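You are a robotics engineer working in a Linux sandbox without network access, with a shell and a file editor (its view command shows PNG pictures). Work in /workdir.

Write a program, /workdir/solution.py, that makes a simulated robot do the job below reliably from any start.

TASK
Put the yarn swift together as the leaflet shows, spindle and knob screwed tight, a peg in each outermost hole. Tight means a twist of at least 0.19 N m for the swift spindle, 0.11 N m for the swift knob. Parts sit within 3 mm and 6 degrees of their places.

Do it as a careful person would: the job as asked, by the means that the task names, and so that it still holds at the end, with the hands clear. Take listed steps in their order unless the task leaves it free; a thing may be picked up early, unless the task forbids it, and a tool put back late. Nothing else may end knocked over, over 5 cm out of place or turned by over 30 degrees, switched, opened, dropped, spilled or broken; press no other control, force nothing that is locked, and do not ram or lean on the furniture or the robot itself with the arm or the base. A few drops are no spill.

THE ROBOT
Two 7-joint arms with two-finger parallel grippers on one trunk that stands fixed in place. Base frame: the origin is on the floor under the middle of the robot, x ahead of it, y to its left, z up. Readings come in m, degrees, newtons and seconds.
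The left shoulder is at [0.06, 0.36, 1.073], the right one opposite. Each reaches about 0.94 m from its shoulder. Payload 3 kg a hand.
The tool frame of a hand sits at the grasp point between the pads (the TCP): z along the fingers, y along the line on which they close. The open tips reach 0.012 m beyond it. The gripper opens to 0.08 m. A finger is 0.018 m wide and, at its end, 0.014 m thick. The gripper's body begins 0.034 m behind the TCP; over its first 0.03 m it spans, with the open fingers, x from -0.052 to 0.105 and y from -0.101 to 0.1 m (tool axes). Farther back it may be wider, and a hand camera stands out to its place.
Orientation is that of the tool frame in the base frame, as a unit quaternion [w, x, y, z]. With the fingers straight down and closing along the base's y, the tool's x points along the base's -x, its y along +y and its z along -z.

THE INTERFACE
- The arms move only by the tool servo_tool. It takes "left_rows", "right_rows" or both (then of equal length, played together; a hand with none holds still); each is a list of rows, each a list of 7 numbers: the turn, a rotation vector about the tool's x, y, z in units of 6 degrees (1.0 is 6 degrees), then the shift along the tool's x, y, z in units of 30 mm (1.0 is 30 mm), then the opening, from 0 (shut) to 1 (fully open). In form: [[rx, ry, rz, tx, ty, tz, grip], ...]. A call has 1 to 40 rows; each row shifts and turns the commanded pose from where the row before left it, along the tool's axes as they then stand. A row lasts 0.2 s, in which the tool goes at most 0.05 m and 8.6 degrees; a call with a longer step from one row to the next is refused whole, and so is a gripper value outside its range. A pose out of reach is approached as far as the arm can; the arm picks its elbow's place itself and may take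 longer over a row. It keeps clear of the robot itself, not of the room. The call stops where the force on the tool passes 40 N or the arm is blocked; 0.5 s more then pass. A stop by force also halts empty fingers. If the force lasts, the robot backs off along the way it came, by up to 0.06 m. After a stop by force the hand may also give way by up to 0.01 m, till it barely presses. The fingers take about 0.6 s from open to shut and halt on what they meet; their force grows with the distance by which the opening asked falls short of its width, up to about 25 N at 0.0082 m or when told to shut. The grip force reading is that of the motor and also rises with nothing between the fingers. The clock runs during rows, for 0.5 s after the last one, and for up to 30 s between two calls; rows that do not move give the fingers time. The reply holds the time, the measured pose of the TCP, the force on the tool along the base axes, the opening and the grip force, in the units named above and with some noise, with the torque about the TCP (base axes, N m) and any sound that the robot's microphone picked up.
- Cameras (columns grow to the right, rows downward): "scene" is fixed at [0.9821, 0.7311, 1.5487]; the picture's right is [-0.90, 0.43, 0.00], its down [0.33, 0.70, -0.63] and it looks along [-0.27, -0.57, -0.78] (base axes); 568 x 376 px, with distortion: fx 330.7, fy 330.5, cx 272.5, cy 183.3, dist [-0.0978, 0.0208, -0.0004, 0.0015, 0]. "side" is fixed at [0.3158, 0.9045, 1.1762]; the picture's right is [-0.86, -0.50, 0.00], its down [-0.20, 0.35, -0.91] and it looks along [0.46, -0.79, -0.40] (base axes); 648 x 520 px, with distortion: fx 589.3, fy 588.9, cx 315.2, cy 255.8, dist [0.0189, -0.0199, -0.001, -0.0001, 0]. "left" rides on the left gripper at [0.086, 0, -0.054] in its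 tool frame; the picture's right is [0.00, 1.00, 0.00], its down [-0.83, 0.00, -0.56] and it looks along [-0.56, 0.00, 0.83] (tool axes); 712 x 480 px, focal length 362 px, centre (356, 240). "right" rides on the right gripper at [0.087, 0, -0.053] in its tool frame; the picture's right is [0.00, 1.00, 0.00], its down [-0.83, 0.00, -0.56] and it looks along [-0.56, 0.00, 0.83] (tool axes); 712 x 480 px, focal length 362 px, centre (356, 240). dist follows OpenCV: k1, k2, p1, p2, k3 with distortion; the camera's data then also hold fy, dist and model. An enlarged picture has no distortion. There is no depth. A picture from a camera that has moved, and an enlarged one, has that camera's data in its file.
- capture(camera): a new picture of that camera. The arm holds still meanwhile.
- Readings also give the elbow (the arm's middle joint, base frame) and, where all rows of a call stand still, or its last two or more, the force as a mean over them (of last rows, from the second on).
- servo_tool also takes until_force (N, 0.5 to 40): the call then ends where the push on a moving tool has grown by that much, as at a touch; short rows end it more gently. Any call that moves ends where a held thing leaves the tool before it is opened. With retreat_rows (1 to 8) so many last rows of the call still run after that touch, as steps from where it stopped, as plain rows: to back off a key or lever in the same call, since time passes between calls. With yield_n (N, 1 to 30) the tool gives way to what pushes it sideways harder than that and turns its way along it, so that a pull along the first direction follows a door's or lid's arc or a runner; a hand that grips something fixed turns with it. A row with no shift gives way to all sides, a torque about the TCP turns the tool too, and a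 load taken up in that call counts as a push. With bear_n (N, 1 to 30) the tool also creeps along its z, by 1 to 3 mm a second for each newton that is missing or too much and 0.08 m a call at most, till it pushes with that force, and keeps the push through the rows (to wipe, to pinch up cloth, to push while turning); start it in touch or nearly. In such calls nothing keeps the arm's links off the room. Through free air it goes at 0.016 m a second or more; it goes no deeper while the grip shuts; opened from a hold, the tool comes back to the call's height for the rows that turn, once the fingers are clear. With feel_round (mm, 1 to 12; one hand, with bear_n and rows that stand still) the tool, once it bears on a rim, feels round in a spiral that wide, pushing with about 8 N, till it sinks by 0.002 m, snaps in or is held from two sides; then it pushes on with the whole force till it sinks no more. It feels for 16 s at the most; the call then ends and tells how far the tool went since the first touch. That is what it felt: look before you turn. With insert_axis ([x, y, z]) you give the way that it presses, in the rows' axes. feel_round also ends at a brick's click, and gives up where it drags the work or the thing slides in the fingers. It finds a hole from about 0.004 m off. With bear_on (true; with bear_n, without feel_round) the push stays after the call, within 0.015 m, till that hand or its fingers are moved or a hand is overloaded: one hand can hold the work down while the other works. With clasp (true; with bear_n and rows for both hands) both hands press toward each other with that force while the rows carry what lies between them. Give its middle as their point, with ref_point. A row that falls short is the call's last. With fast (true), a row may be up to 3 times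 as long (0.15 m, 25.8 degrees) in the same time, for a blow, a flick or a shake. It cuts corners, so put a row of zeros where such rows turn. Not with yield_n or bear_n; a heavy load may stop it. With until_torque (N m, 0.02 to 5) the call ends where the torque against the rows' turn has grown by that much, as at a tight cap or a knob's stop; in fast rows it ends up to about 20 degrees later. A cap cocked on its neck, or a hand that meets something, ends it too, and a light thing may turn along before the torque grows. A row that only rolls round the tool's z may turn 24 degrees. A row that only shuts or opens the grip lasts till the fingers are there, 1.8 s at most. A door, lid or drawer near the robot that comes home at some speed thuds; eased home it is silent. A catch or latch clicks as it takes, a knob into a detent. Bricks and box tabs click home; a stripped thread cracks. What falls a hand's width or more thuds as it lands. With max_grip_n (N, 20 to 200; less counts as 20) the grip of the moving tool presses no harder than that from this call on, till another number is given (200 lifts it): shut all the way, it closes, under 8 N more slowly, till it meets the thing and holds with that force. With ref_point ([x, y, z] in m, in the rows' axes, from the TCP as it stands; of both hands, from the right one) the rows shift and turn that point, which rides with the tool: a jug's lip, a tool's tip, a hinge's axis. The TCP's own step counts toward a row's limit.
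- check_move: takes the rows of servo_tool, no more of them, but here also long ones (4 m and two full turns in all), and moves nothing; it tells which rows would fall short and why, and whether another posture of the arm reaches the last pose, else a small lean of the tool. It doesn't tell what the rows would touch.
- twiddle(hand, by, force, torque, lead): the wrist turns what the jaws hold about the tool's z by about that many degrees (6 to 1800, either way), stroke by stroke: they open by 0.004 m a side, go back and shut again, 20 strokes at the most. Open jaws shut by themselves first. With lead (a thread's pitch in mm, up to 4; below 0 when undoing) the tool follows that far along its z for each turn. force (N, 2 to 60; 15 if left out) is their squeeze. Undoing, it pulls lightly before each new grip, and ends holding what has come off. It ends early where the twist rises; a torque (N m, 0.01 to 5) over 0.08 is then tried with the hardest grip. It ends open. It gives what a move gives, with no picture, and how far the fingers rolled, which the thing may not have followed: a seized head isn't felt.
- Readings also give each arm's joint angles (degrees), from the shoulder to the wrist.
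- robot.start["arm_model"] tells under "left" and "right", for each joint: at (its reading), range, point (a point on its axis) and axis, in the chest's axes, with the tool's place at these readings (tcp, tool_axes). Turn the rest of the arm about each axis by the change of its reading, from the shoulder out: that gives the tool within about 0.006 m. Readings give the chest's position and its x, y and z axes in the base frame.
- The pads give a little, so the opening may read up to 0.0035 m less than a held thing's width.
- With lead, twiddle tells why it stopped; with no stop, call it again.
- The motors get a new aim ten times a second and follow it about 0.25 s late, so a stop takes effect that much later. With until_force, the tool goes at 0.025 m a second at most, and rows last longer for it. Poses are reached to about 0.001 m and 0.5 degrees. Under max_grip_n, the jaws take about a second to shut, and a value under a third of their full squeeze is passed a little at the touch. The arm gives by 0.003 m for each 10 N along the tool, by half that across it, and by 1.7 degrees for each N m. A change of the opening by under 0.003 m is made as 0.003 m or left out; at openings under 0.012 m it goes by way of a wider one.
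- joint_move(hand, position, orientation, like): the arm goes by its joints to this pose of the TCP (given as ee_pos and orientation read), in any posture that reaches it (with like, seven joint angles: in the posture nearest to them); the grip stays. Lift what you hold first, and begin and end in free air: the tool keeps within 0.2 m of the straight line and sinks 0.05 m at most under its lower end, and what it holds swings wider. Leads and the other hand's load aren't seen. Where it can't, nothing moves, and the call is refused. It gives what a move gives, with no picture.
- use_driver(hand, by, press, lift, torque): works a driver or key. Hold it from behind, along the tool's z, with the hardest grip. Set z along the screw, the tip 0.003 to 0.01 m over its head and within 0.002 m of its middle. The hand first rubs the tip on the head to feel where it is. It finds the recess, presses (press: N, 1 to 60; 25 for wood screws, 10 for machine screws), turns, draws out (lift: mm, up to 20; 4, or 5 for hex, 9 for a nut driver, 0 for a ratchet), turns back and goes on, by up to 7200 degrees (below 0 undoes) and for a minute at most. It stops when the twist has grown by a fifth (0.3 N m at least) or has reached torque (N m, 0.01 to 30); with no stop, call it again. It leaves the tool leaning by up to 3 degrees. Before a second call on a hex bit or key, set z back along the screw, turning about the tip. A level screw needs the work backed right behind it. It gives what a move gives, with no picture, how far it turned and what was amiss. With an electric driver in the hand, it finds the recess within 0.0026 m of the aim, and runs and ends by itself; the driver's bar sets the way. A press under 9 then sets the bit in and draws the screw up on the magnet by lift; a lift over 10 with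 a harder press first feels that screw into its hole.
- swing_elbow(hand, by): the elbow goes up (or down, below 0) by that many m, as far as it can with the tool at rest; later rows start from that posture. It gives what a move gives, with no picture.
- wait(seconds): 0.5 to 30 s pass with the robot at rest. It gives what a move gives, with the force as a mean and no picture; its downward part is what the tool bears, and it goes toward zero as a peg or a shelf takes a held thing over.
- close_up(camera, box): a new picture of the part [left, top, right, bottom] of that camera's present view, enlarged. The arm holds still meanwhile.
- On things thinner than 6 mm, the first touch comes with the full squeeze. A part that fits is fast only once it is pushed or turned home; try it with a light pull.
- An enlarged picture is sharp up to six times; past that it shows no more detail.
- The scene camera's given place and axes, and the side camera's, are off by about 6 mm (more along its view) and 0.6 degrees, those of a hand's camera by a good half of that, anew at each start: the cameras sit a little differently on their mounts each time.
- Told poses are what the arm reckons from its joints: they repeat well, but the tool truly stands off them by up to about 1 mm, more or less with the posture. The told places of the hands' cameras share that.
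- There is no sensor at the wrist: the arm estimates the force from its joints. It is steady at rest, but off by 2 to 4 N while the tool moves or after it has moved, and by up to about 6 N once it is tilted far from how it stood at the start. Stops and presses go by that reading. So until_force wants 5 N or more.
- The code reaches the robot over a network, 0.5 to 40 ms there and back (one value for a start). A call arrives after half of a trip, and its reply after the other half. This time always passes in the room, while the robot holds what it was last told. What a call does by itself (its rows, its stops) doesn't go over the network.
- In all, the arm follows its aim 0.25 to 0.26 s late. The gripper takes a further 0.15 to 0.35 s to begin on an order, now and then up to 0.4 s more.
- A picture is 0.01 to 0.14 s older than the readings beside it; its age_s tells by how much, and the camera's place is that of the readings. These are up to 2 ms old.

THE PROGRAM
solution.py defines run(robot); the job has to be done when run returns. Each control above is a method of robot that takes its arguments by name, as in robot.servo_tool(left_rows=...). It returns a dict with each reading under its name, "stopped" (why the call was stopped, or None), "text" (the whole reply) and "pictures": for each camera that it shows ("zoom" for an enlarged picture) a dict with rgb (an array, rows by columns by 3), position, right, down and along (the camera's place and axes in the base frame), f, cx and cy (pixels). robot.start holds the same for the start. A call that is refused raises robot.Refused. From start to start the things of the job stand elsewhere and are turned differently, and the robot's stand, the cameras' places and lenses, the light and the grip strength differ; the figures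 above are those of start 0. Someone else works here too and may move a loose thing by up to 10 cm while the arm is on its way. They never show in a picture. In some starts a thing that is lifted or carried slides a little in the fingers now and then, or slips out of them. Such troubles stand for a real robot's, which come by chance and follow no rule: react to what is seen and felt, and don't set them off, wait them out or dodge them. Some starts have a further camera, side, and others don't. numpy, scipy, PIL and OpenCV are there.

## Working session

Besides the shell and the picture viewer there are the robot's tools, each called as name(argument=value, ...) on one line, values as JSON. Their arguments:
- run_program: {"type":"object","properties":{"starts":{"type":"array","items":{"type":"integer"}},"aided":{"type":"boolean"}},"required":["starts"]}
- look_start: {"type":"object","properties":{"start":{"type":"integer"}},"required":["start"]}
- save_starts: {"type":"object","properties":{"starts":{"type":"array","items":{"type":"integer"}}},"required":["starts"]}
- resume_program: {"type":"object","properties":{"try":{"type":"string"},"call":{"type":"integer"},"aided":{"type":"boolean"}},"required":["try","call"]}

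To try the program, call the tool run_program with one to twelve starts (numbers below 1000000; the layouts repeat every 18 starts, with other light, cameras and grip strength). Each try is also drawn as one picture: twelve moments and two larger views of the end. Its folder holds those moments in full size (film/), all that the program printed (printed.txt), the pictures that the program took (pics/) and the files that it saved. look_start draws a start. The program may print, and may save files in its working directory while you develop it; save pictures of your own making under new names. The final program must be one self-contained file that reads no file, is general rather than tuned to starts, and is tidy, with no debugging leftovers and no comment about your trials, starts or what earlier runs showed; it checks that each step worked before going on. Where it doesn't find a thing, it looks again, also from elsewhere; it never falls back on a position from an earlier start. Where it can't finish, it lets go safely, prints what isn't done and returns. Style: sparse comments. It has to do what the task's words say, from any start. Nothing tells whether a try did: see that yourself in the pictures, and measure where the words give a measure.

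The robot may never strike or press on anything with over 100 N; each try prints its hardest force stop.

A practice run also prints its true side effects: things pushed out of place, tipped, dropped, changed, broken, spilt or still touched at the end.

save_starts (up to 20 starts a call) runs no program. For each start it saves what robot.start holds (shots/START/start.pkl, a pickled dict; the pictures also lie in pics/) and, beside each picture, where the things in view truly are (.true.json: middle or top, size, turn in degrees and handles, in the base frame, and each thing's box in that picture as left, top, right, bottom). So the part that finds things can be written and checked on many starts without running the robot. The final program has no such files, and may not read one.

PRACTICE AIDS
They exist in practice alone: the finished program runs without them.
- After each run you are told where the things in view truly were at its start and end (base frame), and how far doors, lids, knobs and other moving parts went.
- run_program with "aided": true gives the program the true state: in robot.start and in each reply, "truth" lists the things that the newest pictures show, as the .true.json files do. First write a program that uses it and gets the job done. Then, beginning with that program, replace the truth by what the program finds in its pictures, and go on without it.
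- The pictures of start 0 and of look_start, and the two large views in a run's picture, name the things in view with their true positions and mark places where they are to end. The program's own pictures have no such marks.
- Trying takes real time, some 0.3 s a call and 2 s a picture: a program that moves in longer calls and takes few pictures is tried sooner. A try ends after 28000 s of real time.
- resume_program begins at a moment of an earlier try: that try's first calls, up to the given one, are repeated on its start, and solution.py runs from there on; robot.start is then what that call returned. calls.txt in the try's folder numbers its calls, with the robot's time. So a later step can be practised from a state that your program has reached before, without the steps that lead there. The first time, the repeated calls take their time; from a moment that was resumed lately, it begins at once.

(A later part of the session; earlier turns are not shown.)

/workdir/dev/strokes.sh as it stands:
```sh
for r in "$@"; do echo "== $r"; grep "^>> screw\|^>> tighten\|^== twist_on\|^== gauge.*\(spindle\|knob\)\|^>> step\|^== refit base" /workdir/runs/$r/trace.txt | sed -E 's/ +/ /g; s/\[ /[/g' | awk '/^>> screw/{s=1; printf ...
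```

run_program(starts=[36,37,39,40,41,44,46,49], aided=true)

```text
start 36: the program ran to its end; ended at 993 s after 494 calls; force stops 0; side effects: none; picture: runs/030_start36/film.png
truly, at the start (base frame, m): cross foot middle [0.755, -0.077, 0.74], turned 0.0 degrees; spacer ring middle [0.578, 0.221, 0.739], turned 174.0 degrees; lower arm middle [0.755, 0.418, 0.738], turned 0.0 degrees; upper arm middle [0.755, 0.493, 0.738], turned 0.0 degrees; yarn peg middle [0.695, -0.162, 0.774], turned -90.0 degrees; yarn peg middle [0.755, -0.162, 0.774], turned -90.0 degrees; yarn peg middle [0.815, -0.162, 0.774], turned -90.0 degrees; yarn peg middle [0.875, -0.162, 0.774], turned -90.0 degrees; swift spindle middle [0.591, -0.085, 0.74], turned -132.0 degrees; swift knob middle [0.813, 0.012, 0.74], turned -22.0 degrees; swift base middle [0.755, 0.168, 0.74], turned -90.0 degrees; swift board middle [0.755, 0.168, 0.73], turned -90.0 degrees
truly, at the end (base frame, m): cross foot middle [0.762, 0.162, 0.74], turned -14.0 degrees; spacer ring middle [0.763, 0.162, 0.775], turned -165.0 degrees; lower arm middle [0.715, 0.307, 0.745], turned 38.0 degrees; upper arm middle [0.755, 0.492, 0.738], turned 0.0 degrees; yarn peg middle [0.695, -0.163, 0.774], turned -90.0 degrees; yarn peg middle [0.755, -0.163, 0.774], turned -90.0 degrees; yarn peg middle [0.815, -0.163, 0.774], turned -90.0 degrees; yarn peg middle [0.875, -0.163, 0.774], turned -90.0 degrees; swift spindle middle [0.762, 0.162, 0.773], turned 12.0 degrees; swift knob middle [0.813, 0.011, 0.74], turned -22.0 degrees
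DROP foot 8
Trying again: the foot slipped out of the fingers.
DROP spindle 12
Trying again: the spindle slipped out of the fingers.
DROP ring 8
Trying again: the ring slipped out of the fingers.
DROP lower arm 5
Trying again: the lower arm slipped out of the fingers.
Trying again: the lower arm was not found.
Trying again: the lower arm was not found.
Trying again: the lower arm was not found.
Trying again: the lower arm was not found.
Trying again: the lower arm was not found.
Trying again: the lower arm was not found.
Trying again: the lower arm was not found.
Not done: lower arm, upper arm, knob, peg, peg, peg, peg
calls 494 pics 105 sim 993.4 real 2064 cpu 282

start 37: the program ran to its end; ended at 1838 s after 1103 calls; force stops 0; side effects: none; picture: runs/030_start37/film.png
truly, at the start (base frame, m): cross foot middle [0.755, -0.077, 0.74], turned 0.0 degrees; spacer ring middle [0.604, 0.185, 0.739], turned -61.0 degrees; lower arm middle [0.755, 0.418, 0.738], turned 0.0 degrees; upper arm middle [0.773, 0.485, 0.738], turned -180.0 degrees; yarn peg middle [0.695, -0.162, 0.774], turned -90.0 degrees; yarn peg middle [0.755, -0.162, 0.774], turned -90.0 degrees; yarn peg middle [0.815, -0.162, 0.774], turned -90.0 degrees; yarn peg middle [0.875, -0.162, 0.774], turned -90.0 degrees; swift spindle middle [0.573, -0.109, 0.739], turned 168.0 degrees; swift knob middle [0.765, -0.007, 0.74], turned 109.0 degrees; swift base middle [0.755, 0.168, 0.74], turned -90.0 degrees; swift board middle [0.755, 0.168, 0.73], turned -90.0 degrees
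truly, at the end (base frame, m): cross foot middle [0.765, 0.161, 0.74], turned -22.0 degrees; spacer ring middle [0.765, 0.161, 0.775], turned 102.0 degrees; lower arm middle [0.766, 0.161, 0.794], turned -117.0 degrees; upper arm middle [0.766, 0.161, 0.794], turned -27.0 degrees; yarn peg middle [0.836, 0.308, 0.835], turned 78.0 degrees; yarn peg middle [0.749, -0.169, 0.774], turned -75.0 degrees; yarn peg middle [0.907, 0.092, 0.834], turned 131.0 degrees; yarn peg middle [0.692, 0.018, 0.835], turned 128.0 degrees; swift spindle middle [0.765, 0.161, 0.773], turned 5.0 degrees; swift knob middle [0.765, 0.161, 0.815], turned -167.0 degrees
truly, parts that move: shipping carton back bottom flap turns from 90 (shut) to 0 (open) degrees: 0 at the start, 0 to 0 on the way, 0 at the end; shipping carton right bottom flap turns from 90 (shut) to 0 (open) degrees: -0 at the start, -0 to -0 on the way, -0 at the end
DROP ring 2
Trying again: the ring slipped out of the fingers.
DROP foot 10
Trying again: the foot slipped out of the fingers.
Trying again: the upper arm slipped out of the fingers.
DROP upper arm 0
Trying again: the upper arm slipped out of the fingers.
DROP peg 2
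Trying again: the peg slipped out of the fingers.
Trying again: the fingers met something on their way down.
DROP peg 4
Trying again: the peg slipped out of the fingers.
Trying again: the peg does not go into its place.
Trying again: the peg was not found.
Trying again: the peg was not found.
Trying again: the peg was not found.
Trying again: the peg was not found.
Trying again: the peg was not found.
Trying again: the peg was not found.
Trying again: the peg was not found.
Trying again: the peg was not found.
Not done: peg
calls 1103 pics 256 sim 1837.6 real 3968 cpu 331

start 39: the program ran to its end; ended at 623 s after 429 calls; force stops 0; side effects: none; picture: runs/030_start39/film.png
truly, at the start (base frame, m): cross foot middle [0.755, -0.077, 0.74], turned 0.0 degrees; spacer ring middle [0.633, 0.176, 0.739], turned -6.0 degrees; lower arm middle [0.755, 0.418, 0.738], turned 0.0 degrees; upper arm middle [0.755, 0.493, 0.738], turned 0.0 degrees; yarn peg middle [0.695, -0.162, 0.774], turned -90.0 degrees; yarn peg middle [0.755, -0.162, 0.774], turned -90.0 degrees; yarn peg middle [0.815, -0.162, 0.774], turned -90.0 degrees; yarn peg middle [0.875, -0.162, 0.774], turned -90.0 degrees; swift spindle middle [0.716, -0.009, 0.74], turned -145.0 degrees; swift knob middle [0.603, 0.01, 0.74], turned -84.0 degrees; swift base middle [0.755, 0.168, 0.74], turned -90.0 degrees; swift board middle [0.755, 0.168, 0.73], turned -90.0 degrees
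truly, at the end (base frame, m): cross foot middle [0.755, 0.163, 0.74], turned -19.0 degrees; spacer ring middle [0.657, 0.066, 0.739], turned -6.0 degrees; lower arm middle [0.755, 0.418, 0.738], turned 0.0 degrees; upper arm middle [0.756, 0.493, 0.738], turned 0.0 degrees; yarn peg middle [0.695, -0.162, 0.774], turned -90.0 degrees; yarn peg middle [0.755, -0.162, 0.774], turned -90.0 degrees; yarn peg middle [0.815, -0.162, 0.774], turned -90.0 degrees; yarn peg middle [0.875, -0.162, 0.774], turned -90.0 degrees; swift spindle middle [0.755, 0.163, 0.773], turned -166.0 degrees; swift knob middle [0.603, 0.01, 0.74], turned -84.0 degrees; swift base middle [0.755, 0.163, 0.74], turned -109.0 degrees; swift board middle [0.755, 0.168, 0.73], turned -90.0 degrees; swift leaflet middle [1.073, 0.17, 0.853], turned -93.0 degrees
DROP foot 7
Trying again: the foot slipped out of the fingers.
DROP spindle 17
Trying again: the spindle slipped out of the fingers.
Trying again: the spindle does not get tight.
Trying again: the left hand did not get where it was to go.
Trying again: the left hand did not get where it was to go.
Trying again: the left hand did not get where it was to go.
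Trying again: the left hand did not get where it was to go.
Trying again: the left hand did not get where it was to go.
Trying again: the left hand did not get where it was to go.
Not done: spindle, ring, lower arm, upper arm, knob, peg, peg, peg, peg
calls 429 pics 89 sim 623.3 real 1269 cpu 54

start 40: the program ran to its end; ended at 1473 s after 834 calls; force stops 0; side effects: none; picture: runs/030_start40/film.png
truly, at the start (base frame, m): cross foot middle [0.755, -0.077, 0.74], turned 0.0 degrees; spacer ring middle [0.635, 0.249, 0.739], turned -123.0 degrees; lower arm middle [0.755, 0.418, 0.738], turned 0.0 degrees; upper arm middle [0.71, 0.506, 0.738], turned 7.0 degrees; yarn peg middle [0.695, -0.162, 0.774], turned -90.0 degrees; yarn peg middle [0.755, -0.162, 0.774], turned -90.0 degrees; yarn peg middle [0.815, -0.162, 0.774], turned -90.0 degrees; yarn peg middle [0.875, -0.162, 0.774], turned -90.0 degrees; swift spindle middle [0.594, 0.005, 0.74], turned -151.0 degrees; swift knob middle [0.68, -0.002, 0.74], turned 139.0 degrees; swift base middle [0.755, 0.168, 0.74], turned -90.0 degrees; swift board middle [0.755, 0.168, 0.73], turned -90.0 degrees
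truly, at the end (base frame, m): cross foot middle [0.761, 0.173, 0.74], turned -21.0 degrees; spacer ring middle [0.761, 0.172, 0.775], turned -42.0 degrees; lower arm middle [0.761, 0.173, 0.794], turned 152.0 degrees; upper arm middle [0.761, 0.173, 0.794], turned 63.0 degrees; yarn peg middle [0.902, 0.098, 0.835], turned -8.0 degrees; yarn peg middle [0.749, -0.163, 0.774], turned -75.0 degrees; yarn peg middle [0.688, 0.029, 0.835], turned 38.0 degrees; yarn peg middle [0.731, 0.058, 0.796], turned -72.0 degrees; swift spindle middle [0.761, 0.173, 0.773], turned 13.0 degrees; swift knob middle [0.761, 0.173, 0.815], turned -152.0 degrees
DROP spindle 9
Trying again: the spindle slipped out of the fingers.
DROP lower arm 7
Trying again: the lower arm slipped out of the fingers.
DROP knob 1
Trying again: the knob slipped out of the fingers.
Trying again: the fingers did not close on the part.
DROP peg 1
Trying again: the peg slipped out of the fingers.
Trying again: the fingers met something on their way down.
DROP peg 14
Trying again: the peg slipped out of the fingers.
Trying again: the peg was not found.
Trying again: the peg was not found.
Trying again: the peg was not found.
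Trying again: the peg was not found.
Trying again: the peg was not found.
Trying again: the peg was not found.
Not done: peg, peg
calls 834 pics 182 sim 1473.0 real 3071 cpu 357

start 41: the program ran to its end; ended at 303 s after 176 calls; force stops 0; side effects: none; picture: runs/030_start41/film.png
truly, at the start (base frame, m): cross foot middle [0.755, -0.077, 0.74], turned 0.0 degrees; spacer ring middle [0.641, 0.153, 0.739], turned -96.0 degrees; lower arm middle [0.755, 0.418, 0.738], turned 0.0 degrees; upper arm middle [0.755, 0.493, 0.738], turned 0.0 degrees; yarn peg middle [0.695, -0.162, 0.774], turned -90.0 degrees; yarn peg middle [0.755, -0.162, 0.774], turned -90.0 degrees; yarn peg middle [0.815, -0.162, 0.774], turned -90.0 degrees; yarn peg middle [0.875, -0.162, 0.774], turned -90.0 degrees; swift spindle middle [0.586, -0.084, 0.74], turned 16.0 degrees; swift knob middle [0.579, -0.176, 0.74], turned 66.0 degrees; swift base middle [0.755, 0.168, 0.74], turned -90.0 degrees; swift board middle [0.755, 0.168, 0.73], turned -90.0 degrees
truly, at the end (base frame, m): cross foot middle [0.818, -0.094, 0.74], turned -1.0 degrees; spacer ring middle [0.648, 0.1, 0.739], turned -96.0 degrees; lower arm middle [0.755, 0.418, 0.738], turned 0.0 degrees; upper arm middle [0.755, 0.493, 0.738], turned 0.0 degrees; yarn peg middle [0.695, -0.162, 0.774], turned -90.0 degrees; yarn peg middle [0.755, -0.162, 0.774], turned -90.0 degrees; yarn peg middle [0.815, -0.162, 0.774], turned -90.0 degrees; yarn peg middle [0.875, -0.162, 0.774], turned -90.0 degrees; swift spindle middle [0.585, -0.082, 0.74], turned 50.0 degrees; swift knob middle [0.579, -0.176, 0.74], turned 66.0 degrees
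DROP ring 2
Trying again: the ring slipped out of the fingers.
Trying again: the foot is not where it was.
Trying again: there is no way to take the foot.
Trying again: neither hand can get to the work.
Trying again: neither hand can get to the work.
Trying again: neither hand can get to the work.
Trying again: neither hand can get to the work.
Trying again: neither hand can get to the work.
Not done: foot, spindle, ring, lower arm, upper arm, knob, peg, peg, peg, peg
calls 176 pics 36 sim 302.9 real 492 cpu 42

start 44: the program ran to its end; ended at 1458 s after 951 calls; force stops 0; side effects: none; picture: runs/030_start44/film.png
truly, at the start (base frame, m): cross foot middle [0.669, -0.066, 0.74], turned -5.0 degrees; spacer ring middle [0.652, 0.166, 0.739], turned 125.0 degrees; lower arm middle [0.755, 0.418, 0.738], turned 0.0 degrees; upper arm middle [0.809, 0.504, 0.738], turned 175.0 degrees; yarn peg middle [0.695, -0.162, 0.774], turned -90.0 degrees; yarn peg middle [0.755, -0.162, 0.774], turned -90.0 degrees; yarn peg middle [0.815, -0.162, 0.774], turned -90.0 degrees; yarn peg middle [0.875, -0.162, 0.774], turned -90.0 degrees; swift spindle middle [0.695, 0.008, 0.74], turned -157.0 degrees; swift knob middle [0.635, -0.002, 0.74], turned -90.0 degrees; swift base middle [0.755, 0.168, 0.74], turned -90.0 degrees; swift board middle [0.755, 0.168, 0.73], turned -90.0 degrees
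truly, at the end (base frame, m): cross foot middle [0.755, 0.172, 0.74], turned -17.0 degrees; spacer ring middle [0.756, 0.172, 0.775], turned 115.0 degrees; lower arm middle [0.756, 0.171, 0.794], turned 72.0 degrees; upper arm middle [0.756, 0.171, 0.794], turned -19.0 degrees; yarn peg middle [0.806, 0.324, 0.835], turned -180.0 degrees; yarn peg middle [0.706, 0.019, 0.835], turned -154.0 degrees; yarn peg middle [0.907, 0.118, 0.835], turned -13.0 degrees; yarn peg middle [0.604, 0.224, 0.835], turned -110.0 degrees; swift spindle middle [0.755, 0.172, 0.773], turned 10.0 degrees; swift knob middle [0.755, 0.172, 0.815], turned -6.0 degrees
truly, parts that move: shipping carton back bottom flap turns from 90 (shut) to 0 (open) degrees: 0 at the start, 0 to 0 on the way, 0 at the end; shipping carton right bottom flap turns from 90 (shut) to 0 (open) degrees: -0 at the start, -0 to -0 on the way, -0 at the end
DROP ring 2
Trying again: the ring slipped out of the fingers.
DROP upper arm 1
Trying again: the upper arm slipped out of the fingers.
DROP knob 7
Trying again: the knob slipped out of the fingers.
Trying again: there is no way to take the knob.
DROP peg 5
Trying again: the peg slipped out of the fingers.
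DROP peg 8
Trying again: the peg slipped out of the fingers.
DROP peg 20
Trying again: the peg slipped out of the fingers.
Trying again: there is no way to take the peg.
Trying again: there is no way to take the peg.
calls 951 pics 212 sim 1457.8 real 3017 cpu 180

start 46: the program ran to its end; ended at 1431 s after 926 calls; force stops 0; side effects: none; picture: runs/030_start46/film.png
truly, at the start (base frame, m): cross foot middle [0.708, -0.07, 0.74], turned -3.0 degrees; spacer ring middle [0.675, 0.141, 0.739], turned -137.0 degrees; lower arm middle [0.786, 0.406, 0.738], turned 178.0 degrees; upper arm middle [0.755, 0.493, 0.738], turned 0.0 degrees; yarn peg middle [0.695, -0.162, 0.774], turned -90.0 degrees; yarn peg middle [0.755, -0.162, 0.774], turned -90.0 degrees; yarn peg middle [0.815, -0.162, 0.774], turned -90.0 degrees; yarn peg middle [0.875, -0.162, 0.774], turned -90.0 degrees; swift spindle middle [0.565, -0.173, 0.737], turned -176.0 degrees; swift knob middle [0.586, 0.021, 0.74], turned -73.0 degrees; swift base middle [0.755, 0.168, 0.74], turned -90.0 degrees; swift board middle [0.755, 0.168, 0.73], turned -90.0 degrees
truly, at the end (base frame, m): cross foot middle [0.756, 0.172, 0.74], turned -1.0 degrees; spacer ring middle [0.756, 0.172, 0.775], turned 41.0 degrees; lower arm middle [0.756, 0.173, 0.794], turned 89.0 degrees; upper arm middle [0.756, 0.173, 0.794], turned -179.0 degrees; yarn peg middle [0.758, 0.333, 0.835], turned 92.0 degrees; yarn peg middle [0.916, 0.175, 0.836], turned 167.0 degrees; yarn peg middle [0.758, 0.016, 0.835], turned 77.0 degrees; yarn peg middle [0.596, 0.17, 0.834], turned 77.0 degrees; swift spindle middle [0.757, 0.172, 0.773], turned -131.0 degrees; swift knob middle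 [0.757, 0.172, 0.815], turned 161.0 degrees
truly, parts that move: shipping carton back bottom flap turns from 90 (shut) to 0 (open) degrees: 0 at the start, 0 to 0 on the way, 0 at the end; shipping carton right bottom flap turns from 90 (shut) to 0 (open) degrees: -0 at the start, -0 to -0 on the way, -0 at the end
DROP foot 2
Trying again: the foot slipped out of the fingers.
DROP spindle 13
Trying again: the spindle slipped out of the fingers.
DROP upper arm 5
Trying again: the upper arm slipped out of the fingers.
DROP peg 7
Trying again: the peg slipped out of the fingers.
Trying again: there is no way to take the peg.
calls 926 pics 206 sim 1431.5 real 3054 cpu 187

start 49: the program ran to its end; ended at 1431 s after 882 calls; force stops 0; side effects: none; picture: runs/030_start49/film.png
truly, at the start (base frame, m): cross foot middle [0.755, -0.077, 0.74], turned 0.0 degrees; spacer ring middle [0.625, 0.221, 0.739], turned 105.0 degrees; lower arm middle [0.709, 0.399, 0.738], turned -179.0 degrees; upper arm middle [0.755, 0.493, 0.738], turned 0.0 degrees; yarn peg middle [0.695, -0.162, 0.774], turned -90.0 degrees; yarn peg middle [0.755, -0.162, 0.774], turned -90.0 degrees; yarn peg middle [0.815, -0.162, 0.774], turned -90.0 degrees; yarn peg middle [0.875, -0.162, 0.774], turned -90.0 degrees; swift spindle middle [0.572, -0.035, 0.739], turned 165.0 degrees; swift knob middle [0.683, 0.006, 0.74], turned 171.0 degrees; swift base middle [0.755, 0.168, 0.74], turned -90.0 degrees; swift board middle [0.755, 0.168, 0.73], turned -90.0 degrees
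truly, at the end (base frame, m): cross foot middle [0.75, 0.174, 0.74], turned -6.0 degrees; spacer ring middle [0.75, 0.174, 0.775], turned -142.0 degrees; lower arm middle [0.75, 0.174, 0.794], turned 84.0 degrees; upper arm middle [0.75, 0.174, 0.794], turned 175.0 degrees; yarn peg middle [0.732, 0.015, 0.835], turned -81.0 degrees; yarn peg middle [0.59, 0.188, 0.834], turned -146.0 degrees; yarn peg middle [0.905, 0.163, 0.836], turned 40.0 degrees; yarn peg middle [0.768, 0.333, 0.835], turned -108.0 degrees; swift spindle middle [0.75, 0.174, 0.773], turned 29.0 degrees; swift knob middle [0.75, 0.174, 0.815], turned -71.0 degrees
DROP foot 1
Trying again: the foot slipped out of the fingers.
DROP spindle 12
Trying again: the spindle slipped out of the fingers.
DROP ring 4
Trying again: the ring slipped out of the fingers.
DROP lower arm 12
Trying again: the lower arm slipped out of the fingers.
DROP upper arm 14
Trying again: the upper arm slipped out of the fingers.
DROP knob 10
Trying again: the knob slipped out of the fingers.
DROP peg 0
Trying again: the peg slipped out of the fingers.
DROP peg 8
Trying again: the peg slipped out of the fingers.
calls 882 pics 193 sim 1430.6 real 3234 cpu 331
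```

```bash
cd /workdir; sh dev/strokes.sh 030_start39; grep -n "^>> \|^!! " runs/030_start39/trace.txt | sed -E 's/ +/ /g' | cut -c1-120 | tail -32
```

```text
== 030_start39

SCREW: (255.3 0.03) [4.2 f25 b89] (255.2 0.01) [3.4 f11 b89] (254.6 0.05) [2.4 f27 b89] (255.2 0.03) [1.8 f12 b89] (255.1 0.03) [1.1 f28 b88] (254.7 0.01) [0.4 f14 b88] (255.2 0.02) [-0.3 f0 b88] (254.8 0.01) [-0.2 f0 b85] (19.79 0.04) [-0.2 f1 b85] 
TIGHTEN: [0.1 f1 b85] (44.77 0.26) [0.1 f19 b78] [0.3 f19 b78] (11.14 0.09) [0.3 f19 b75] [0.1 f19 b75] (8.219 0.39) [0.3 f19 b75] [-0.0 f19 b75] (7.9 0.24) [-0.1 f18 b75] [-0.1 f18 b75] (10.93 0.13) [0.0 f19 b72] [-0.2 f18 b72] (5.732 -0.08) [0.1 f18 b72] [-0.3 f18 b72] (4.933 0.03) [-0.1 f18 b71] [-0.3 f18 b71] (5.085 0.19) [-0.2 f18 b71] [-0.4 f18 b71] (5.349 0.2) [-0.2 f18 b71] [-0.4 f18 b71] (5.267 0.09) [-0.1 f18 b70] 
176:!! step: the spindle slipped out of the fingers
177:>> let_go [100 t179.0] 
180:>> survey [102 t181.6] 
214:>> step [120 t210.7] 
216:>> fetch [120 t210.7] spindle[557.1 168. 732.7] h162.4 l93.3 err[ 1.1 -1. -0.3] 
228:>> hand_over [128 t224.7] right c3.3 grip[ -2. 0. -15.3] t-102 roll6 seat=True
244:>> mate [142 t249.0] left<spindle[636.8 84.5 867.5] h109.3 l59.7 err[-0.2 -1.5 0.5]> 
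268:>> screw [159 t267.2] left<spindle[755.7 167.4 777.9] h69.0 l0.1 err[-0.3 -0.6 -0.1]> spindle[755.7 167.4 777.9] h69
397:>> tighten [260 t445.3] spindle[763.6 168.3 772.8] h-64.3 l0.2 err[ 0.6 0.3 -0.2]
600:!! tighten: the spindle does not get tight
601:!! step: the spindle does not get tight
602:>> let_go [411 t605.7] 
605:>> survey [413 t608.9] 
608:!! survey: the left hand did not get where it was to go
609:>> let_go [415 t611.2] 
612:>> survey [417 t613.5] 
615:!! survey: the left hand did not get where it was to go
616:>> let_go [419 t615.1] 
617:>> survey [419 t615.1] 
620:!! survey: the left hand did not get where it was to go
621:>> let_go [421 t616.8] 
622:>> survey [421 t616.8] 
625:!! survey: the left hand did not get where it was to go
626:>> let_go [423 t618.4] 
627:>> survey [423 t618.4] 
630:!! survey: the left hand did not get where it was to go
631:>> let_go [425 t620.0] 
632:>> survey [425 t620.0] 
635:!! survey: the left hand did not get where it was to go
636:>> let_go [427 t621.7] 
637:>> park [427 t621.7] 
640:!! park: the left hand did not get where it was to go
```

View /workdir/runs/030_start39/film.png

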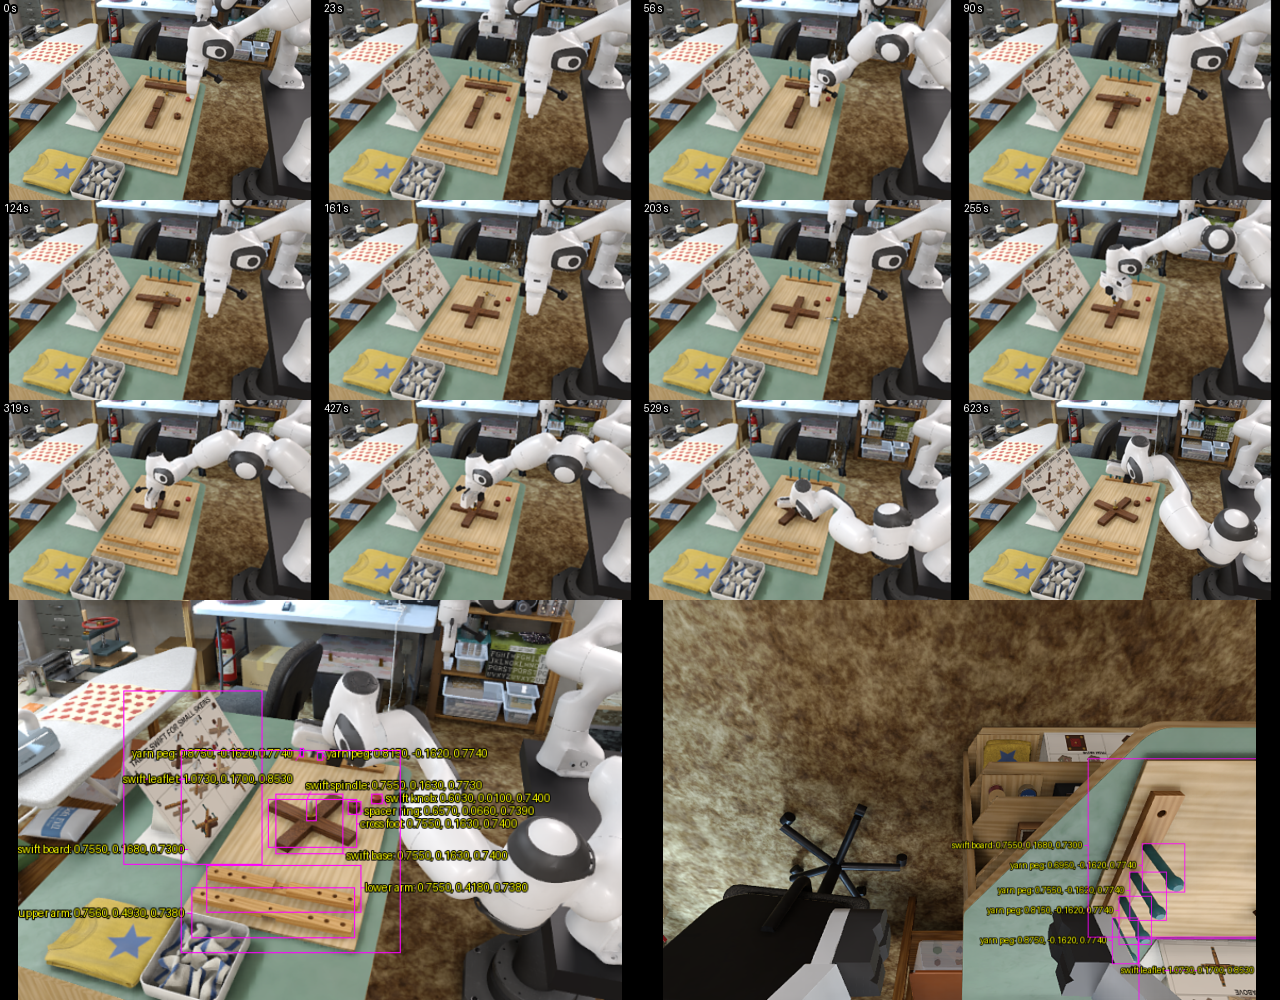

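```bash
cd /workdir; sed -n '390,470p;596,642p' runs/030_start39/trace.txt | grep -v "capture\|close_u\|^== refit" | sed -E 's/ +/ /g; s/servo_t //; s/ M\[[^]]*\]//' | cut -c1-250; python3 -c "
import pickle;s=pickle.load(open('shots/0/start.pkl','rb'));print(s['arm_model']['left']['range'])"
```

```text
 256 L2 p[763.0,169.0,785.6] F[-0.8,0.5,1.7] w19.6/0.1 q[35,58,-27,78,29,51,67] t442.5 | 
 257 L1 p[763.1,169.0,785.8] F[-1.2,0.7,1.3] w19.6/0.0 q[35,58,-27,78,29,51,66] t443.2 | 
== gauge left spindle[763.6 168.3 772.8] h-64.3 l0.2 err[ 0.6 0.3 -0.2] 10 -> -0.0002129 cpu0.7
 260 L4 p[762.5,169.3,840.6] F[-0.9,0.3,0.8] w19.6/0.1 q[36,52,-28,80,27,55,67] t445.3 | 
>> tighten [260 t445.3] spindle[763.6 168.3 772.8] h-64.3 l0.2 err[ 0.6 0.3 -0.2]
 261 L13 p[764.2,169.4,824.8] F[-0.9,-0.2,-0.5] w37.5/0.1 q[23,46,-12,94,74,38,71] t448.4 | 
 262 L1 p[763.9,170.1,824.2] F[-1.1,-0.1,-0.6] w37.5/0.0 q[23,46,-13,94,74,38,72] t449.2 | 
== gauge left spindle[763.9 168.7 773.8] h-64.2 l0.3 err[0.9 0.7 0.8] -> 9.641e-05 cpu0.7
 265 L2 p[763.2,169.7,800.7] F[-0.9,0.5,1.0] w37.5/0.1 q[22,48,-11,92,75,37,70] t450.8 | 
 266 L6 p[763.5,169.9,777.9] F[-0.3,1.0,1.6] w37.5/0.0 q[21,51,-10,91,77,36,68] t452.5 until_force=8 | 
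 267 L2 p[763.0,169.9,769.2] F[-0.9,-0.2,1.9] w37.5/0.0 q[21,52,-10,90,77,36,68] t453.4 until_force=8 | 
 268 L2 p[762.6,170.0,768.8] F[-2.7,-0.9,1.2] w24.8/41.4 q[21,52,-10,90,77,36,68] t454.7 | 
 269 L3 p[762.6,170.0,768.8] F[-5.5,-0.2,10.4] w24.8/40.8 q[22,53,-12,90,78,37,67] t455.8 | 
 270 L15 p[765.6,171.4,767.3] F[-0.8,2.1,5.9] w25.1/40.6 q[15,65,-13,64,52,71,53] t459.3 | 
== twist_on left 45 3 0.005 -> (44.77 0.26) cpu0.0
 271 L2 p[765.5,171.4,767.2] F[-1.4,-0.5,0.3] w38.0/0.0 q[15,65,-13,64,52,71,53] t460.9 | 
 272 L4 p[764.6,170.6,818.3] F[-1.0,0.3,0.8] w38.0/0.1 q[15,59,-13,68,51,73,55] t462.2 | 
 273 L1 p[764.7,170.4,818.6] F[-1.7,0.4,0.8] w38.0/0.0 q[15,59,-13,68,51,73,55] t462.9 | 
== gauge left spindle[765.8 170.9 773.9] h-52.8 l0.3 err[ 0.8 -0.1 0.9] 10 -> 0.000138 cpu0.7
 276 L40 p[764.8,170.4,855.4] F[-0.8,-1.1,1.5] w38.0/0.1 q[-19,48,36,102,13,16,-208] t472.1 | 
 277 L7 p[764.6,170.1,825.3] F[-1.0,0.3,1.2] w38.0/0.0 q[-34,64,49,100,-45,12,-204] t474.1 | 
 278 L1 p[764.6,170.4,825.0] F[-1.4,0.2,1.4] w38.0/0.1 q[-34,64,49,100,-45,12,-204] t474.8 | 
== gauge left spindle[766. 171.5 773.9] h-52.7 l0.4 err[1. 0.5 0.9] -> 0.0003479 cpu0.6
 281 L2 p[764.7,172.5,800.6] F[-2.0,1.5,2.0] w38.0/0.0 q[-35,70,50,97,-54,13,-199] t476.3 | 
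 282 L6 p[766.1,173.2,778.2] F[-0.2,0.2,1.2] w38.0/0.0 q[-34,73,50,95,-57,13,-198] t478.0 until_force=8 | 
 283 L3 p[765.0,173.2,769.4] F[-0.5,0.3,0.6] w38.0/0.0 q[-34,74,49,94,-58,12,-199] t479.2 until_force=8 | 
 284 L2 p[764.7,173.0,769.3] F[-0.9,-0.5,1.4] w24.8/41.6 q[-34,74,49,94,-58,12,-199] t480.5 | 
 285 L3 p[764.8,173.1,769.3] F[-3.2,0.3,10.8] w24.8/40.6 q[-34,74,49,94,-58,12,-199] t481.6 | 
 286 L15 p[763.7,170.1,768.9] F[-1.5,-3.4,8.5] w25.1/40.6 q[-46,98,74,90,-82,38,-208] t483.1 | left hand out of reach,approached as far as the arm can: row 5 (row 5: joint 2,7 at its end (1 is at the shoulder); short by 0.002 m and 4.0 degrees)
== twist_on left 45 3 0.005 -> (11.14 0.09) cpu0.0
 287 L2 p[763.7,170.0,768.9] F[-0.3,1.2,1.5] w38.0/0.1 q[-46,98,74,90,-82,38,-208] t484.9 | 
 288 L4 p[763.9,172.2,819.5] F[-1.9,0.1,0.3] w38.0/0.1 q[-46,87,70,94,-70,34,-208] t486.2 | 
 289 L1 p[764.0,172.1,819.5] F[-1.8,0.0,0.5] w38.0/0.0 q[-46,87,70,94,-70,34,-208] t486.9 | 
== gauge left spindle[765. 169.3 774. ] h-55.8 l0.3 err[1. 0.3 1. ] 10 -> 0.0003291 cpu0.6
 292 L4 p[764.5,171.3,825.3] F[-1.1,-0.2,0.6] w38.0/0.0 q[-45,83,67,96,-74,29,-195] t488.9 | 
 293 L1 p[764.2,170.9,825.2] F[-0.3,0.2,0.2] w38.0/0.1 q[-45,82,67,96,-74,29,-195] t489.6 | 
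== gauge left spindle[765.2 169.5 774. ] h-55.7 l0.3 err[1.2 0.5 1. ] -> 0.0001121 cpu0.7
 296 L2 p[764.2,170.9,799.9] F[-1.2,-0.9,1.8] w38.0/0.0 q[-43,84,64,94,-75,27,-194] t491.3 | 
 297 L6 p[764.9,171.0,778.3] F[0.4,0.4,0.3] w38.0/0.1 q[-43,87,64,92,-77,27,-195] t493.0 until_force=8 | 
 298 L3 p[764.3,170.7,769.7] F[0.1,0.2,2.8] w38.0/0.1 q[-42,88,64,92,-77,26,-195] t494.1 until_force=8 | 
 299 L2 p[764.2,170.4,769.7] F[-0.8,0.0,2.5] w24.8/40.7 q[-42,88,63,92,-78,26,-195] t495.4 | 
 300 L3 p[764.2,170.5,769.7] F[-3.5,0.8,11.6] w24.8/41.1 q[-42,88,63,92,-77,26,-195] t496.5 | 
 301 L15 p[764.3,170.3,769.2] F[0.4,-0.3,8.6] w25.1/41.4 q[-46,98,73,90,-81,38,-208] t497.8 | left hand out of reach,approached as far as the arm can: row 4 (row 4: joint 2,7 at its end (1 is at the shoulder); short by 0.002 m and 4.0 degrees)
== twist_on left 45 3 0.005 -> (8.219 0.39) cpu0.0
 302 L2 p[764.3,170.3,769.2] F[-0.6,0.3,2.4] w38.0/0.0 q[-46,98,73,90,-81,38,-208] t499.6 | 
 303 L4 p[763.9,169.8,820.5] F[-1.2,0.5,0.9] w38.0/0.2 q[-46,87,71,94,-69,35,-209] t500.9 | 
 304 L1 p[764.0,169.8,820.5] F[-1.5,0.6,0.8] w38.0/0.0 q[-46,87,71,94,-69,35,-209] t501.6 | 
== gauge left spindle[765.5 169.7 773.9] h-56.3 l0.3 err[0.5 0.7 0.9] 10 -> 0.0003005 cpu0.7
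 307 L4 p[764.7,170.8,824.9] F[-1.1,0.2,0.6] w38.0/0.1 q[-45,82,67,96,-74,29,-195] t503.7 | 
 308 L1 p[764.5,171.4,824.8] F[-0.9,0.8,0.1] w38.0/0.0 q[-45,82,67,96,-74,29,-195] t504.4 | 
== gauge left spindle[765.7 169.7 774.1] h-56.2 l0.4 err[0.7 0.7 1.1] -> -3.362e-06 cpu0.7
 311 L2 p[764.8,170.8,800.3] F[-1.5,-0.4,1.0] w38.0/0.1 q[-44,85,66,94,-76,28,-196] t505.9 | 
 312 L6 p[765.4,171.0,778.7] F[-0.6,-1.1,0.1] w38.0/0.0 q[-43,87,64,92,-76,27,-197] t507.7 until_force=8 | 
 313 L3 p[765.0,171.0,770.2] F[-1.2,-0.5,1.2] w38.0/0.0 q[-42,88,64,92,-76,26,-196] t508.8 until_force=8 | 
 314 L2 p[765.1,170.7,770.5] F[0.1,-1.2,0.8] w24.8/40.4 q[-42,87,64,91,-77,26,-196] t510.1 | 
 315 L3 p[765.1,170.8,770.5] F[-2.7,-0.4,9.8] w24.8/40.9 q[-42,87,64,91,-76,26,-196] t511.2 | 
 316 L15 p[765.1,170.6,769.9] F[1.2,0.5,7.7] w25.1/41.2 q[-46,98,74,90,-82,39,-208] t512.5 | left hand out of reach,approached as far as the arm can: row 4 (row 4: joint 2,7 at its end (1 is at the shoulder); short by 0.002 m and 4.0 degrees)
== gauge left spindle[756.1 163.3 773.9] h-61.6 l0.3 err[1.1 0.3 0.9] 10 -> -0.0001129 cpu0.8
!! tighten: the spindle does not get tight
!! step: the spindle does not get tight
>> let_go [411 t605.7] 
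 412 L2 p[754.1,164.2,821.9] F[-1.5,0.7,0.0] w49.9/0.0 q[-46,86,70,96,-71,35,-208] t607.5 | 
 413 L4 p[753.6,164.5,876.8] F[-1.8,0.5,0.8] w49.9/0.1 q[-48,82,74,98,-68,38,-207] t608.9 | 
>> survey [413 t608.9] 
 414 L21 p[732.5,175.9,891.5] F[-0.5,-0.4,1.5] w80.0/0.0 q[-54,99,89,102,-88,58,-208] t610.5 | left hand out of reach,approached as far as the arm can: row 3 (row 3: joint 2,7 at its end (1 is at the shoulder); short by 0.009 m and 4.0 degrees)
 415 L18 p[729.9,177.1,893.1] F[0.1,0.4,0.6] w80.0/0.1 q[-54,98,89,103,-88,58,-209] t611.2 | left hand out of reach,approached as far as the arm can: row 1 (row 1: joint 2,7 at its end (1 is at the shoulder); short by 0.014 m and 5.0 degrees)
!! survey: the left hand did not get where it was to go
>> let_go [415 t611.2] 
 416 L2 p[729.8,176.9,893.1] F[0.2,0.5,0.7] w80.0/0.1 q[-54,98,89,103,-88,58,-209] t612.1 | 
 417 L4 p[729.4,177.2,948.1] F[-1.8,0.3,0.3] w80.0/0.0 q[-54,87,88,104,-78,55,-208] t613.5 | 
>> survey [417 t613.5] 
 418 L20 p[724.1,179.3,951.0] F[0.1,-0.6,1.4] w80.0/0.0 q[-54,99,96,105,-89,66,-209] t614.4 | left hand out of reach,approached as far as the arm can: row 2 (row 2: joint 2,7 at its end (1 is at the shoulder); short by 0.007 m and 4.0 degrees)
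 419 L17 p[721.7,179.6,952.7] F[-1.1,0.0,1.8] w80.0/0.0 q[-55,98,96,105,-89,66,-209] t615.1 | left hand out of reach,approached as far as the arm can: row 1 (row 1: joint 2,7 at its end (1 is at the shoulder); short by 0.012 m and 6.0 degrees)
!! survey: the left hand did not get where it was to go
>> let_go [419 t615.1] 
>> survey [419 t615.1] 
 420 L19 p[720.3,180.3,953.7] F[-0.6,-0.6,1.0] w80.0/0.0 q[-55,98,96,106,-89,66,-208] t616.0 | left hand out of reach,approached as far as the arm can: row 2 (row 2: joint 2,7 at its end (1 is at the shoulder); short by 0.014 m and 6.0 degrees)
 421 L17 p[718.2,181.3,954.8] F[-0.9,-0.3,0.4] w80.0/0.0 q[-55,99,97,106,-90,68,-209] t616.8 | left hand out of reach,approached as far as the arm can: row 1 (row 1: joint 2,7 at its end (1 is at the shoulder); short by 0.014 m and 6.0 degrees)
!! survey: the left hand did not get where it was to go
>> let_go [421 t616.8] 
>> survey [421 t616.8] 
 422 L19 p[715.9,181.1,955.7] F[-1.3,-0.3,0.6] w80.0/0.1 q[-56,98,97,107,-90,68,-208] t617.7 | left hand out of reach,approached as far as the arm can: row 2 (row 2: joint 2,7 at its end (1 is at the shoulder); short by 0.009 m and 6.0 degrees)
 423 L17 p[714.7,181.5,956.0] F[-0.5,0.2,1.0] w80.0/0.1 q[-56,98,97,107,-90,68,-209] t618.4 | left hand out of reach,approached as far as the arm can: row 1 (row 1: joint 2,7 at its end (1 is at the shoulder); short by 0.009 m and 6.0 degrees)
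!! survey: the left hand did not get where it was to go
>> let_go [423 t618.4] 
>> survey [423 t618.4] 
 424 L19 p[712.4,181.7,957.1] F[-1.9,0.1,1.0] w80.0/0.1 q[-56,99,97,108,-92,69,-208] t619.3 | left hand out of reach,approached as far as the arm can: row 2 (row 2: joint 2,7 at its end (1 is at the shoulder); short by 0.014 m and 6.0 degrees)
 425 L17 p[709.9,181.9,958.4] F[-0.3,0.4,1.3] w80.0/0.1 q[-56,99,97,108,-91,69,-209] t620.0 | left hand out of reach,approached as far as the arm can: row 1 (row 1: joint 2,7 at its end (1 is at the shoulder); short by 0.014 m and 6.0 degrees)
!! survey: the left hand did not get where it was to go
>> let_go [425 t620.0] 
>> survey [425 t620.0] 
 426 L19 p[707.9,182.6,959.1] F[-0.1,1.5,1.1] w80.0/0.1 q[-56,98,97,109,-92,69,-208] t621.0 | left hand out of reach,approached as far as the arm can: row 2 (row 2: joint 2,7 at its end (1 is at the shoulder); short by 0.011 m and 6.0 degrees)
 427 L17 p[706.0,182.1,960.0] F[-1.3,0.4,-0.4] w80.0/0.0 q[-56,99,98,109,-92,70,-209] t621.7 | left hand out of reach,approached as far as the arm can: row 1 (row 1: joint 2,7 at its end (1 is at the shoulder); short by 0.011 m and 6.0 degrees)
!! survey: the left hand did not get where it was to go
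>> let_go [427 t621.7] 
>> park [427 t621.7] 
 428 L19 p[703.5,183.9,960.3] F[0.4,0.7,0.2] w80.0/0.0 q[-57,98,98,110,-92,70,-209] t622.6 | left hand out of reach,approached as far as the arm can: row 2 (row 2: joint 2,7 at its end (1 is at the shoulder); short by 0.018 m and 6.0 degrees)
 429 L17 p[700.8,184.6,961.4] F[-0.8,-1.8,1.1] w80.0/0.1 q[-57,98,98,110,-92,70,-208] t623.3 | left hand out of reach,approached as far as the arm can: row 1 (row 1: joint 2,7 at its end (1 is at the shoulder); short by 0.018 m and 6.0 degrees)
!! park: the left hand did not get where it was to go
[[-164.0, 164.0], [-99.0, 99.0], [-164.0, 164.0], [6.0, 174.0], [-164.0, 164.0], [-33.0, 179.0], [-209.0, 119.0]]
```

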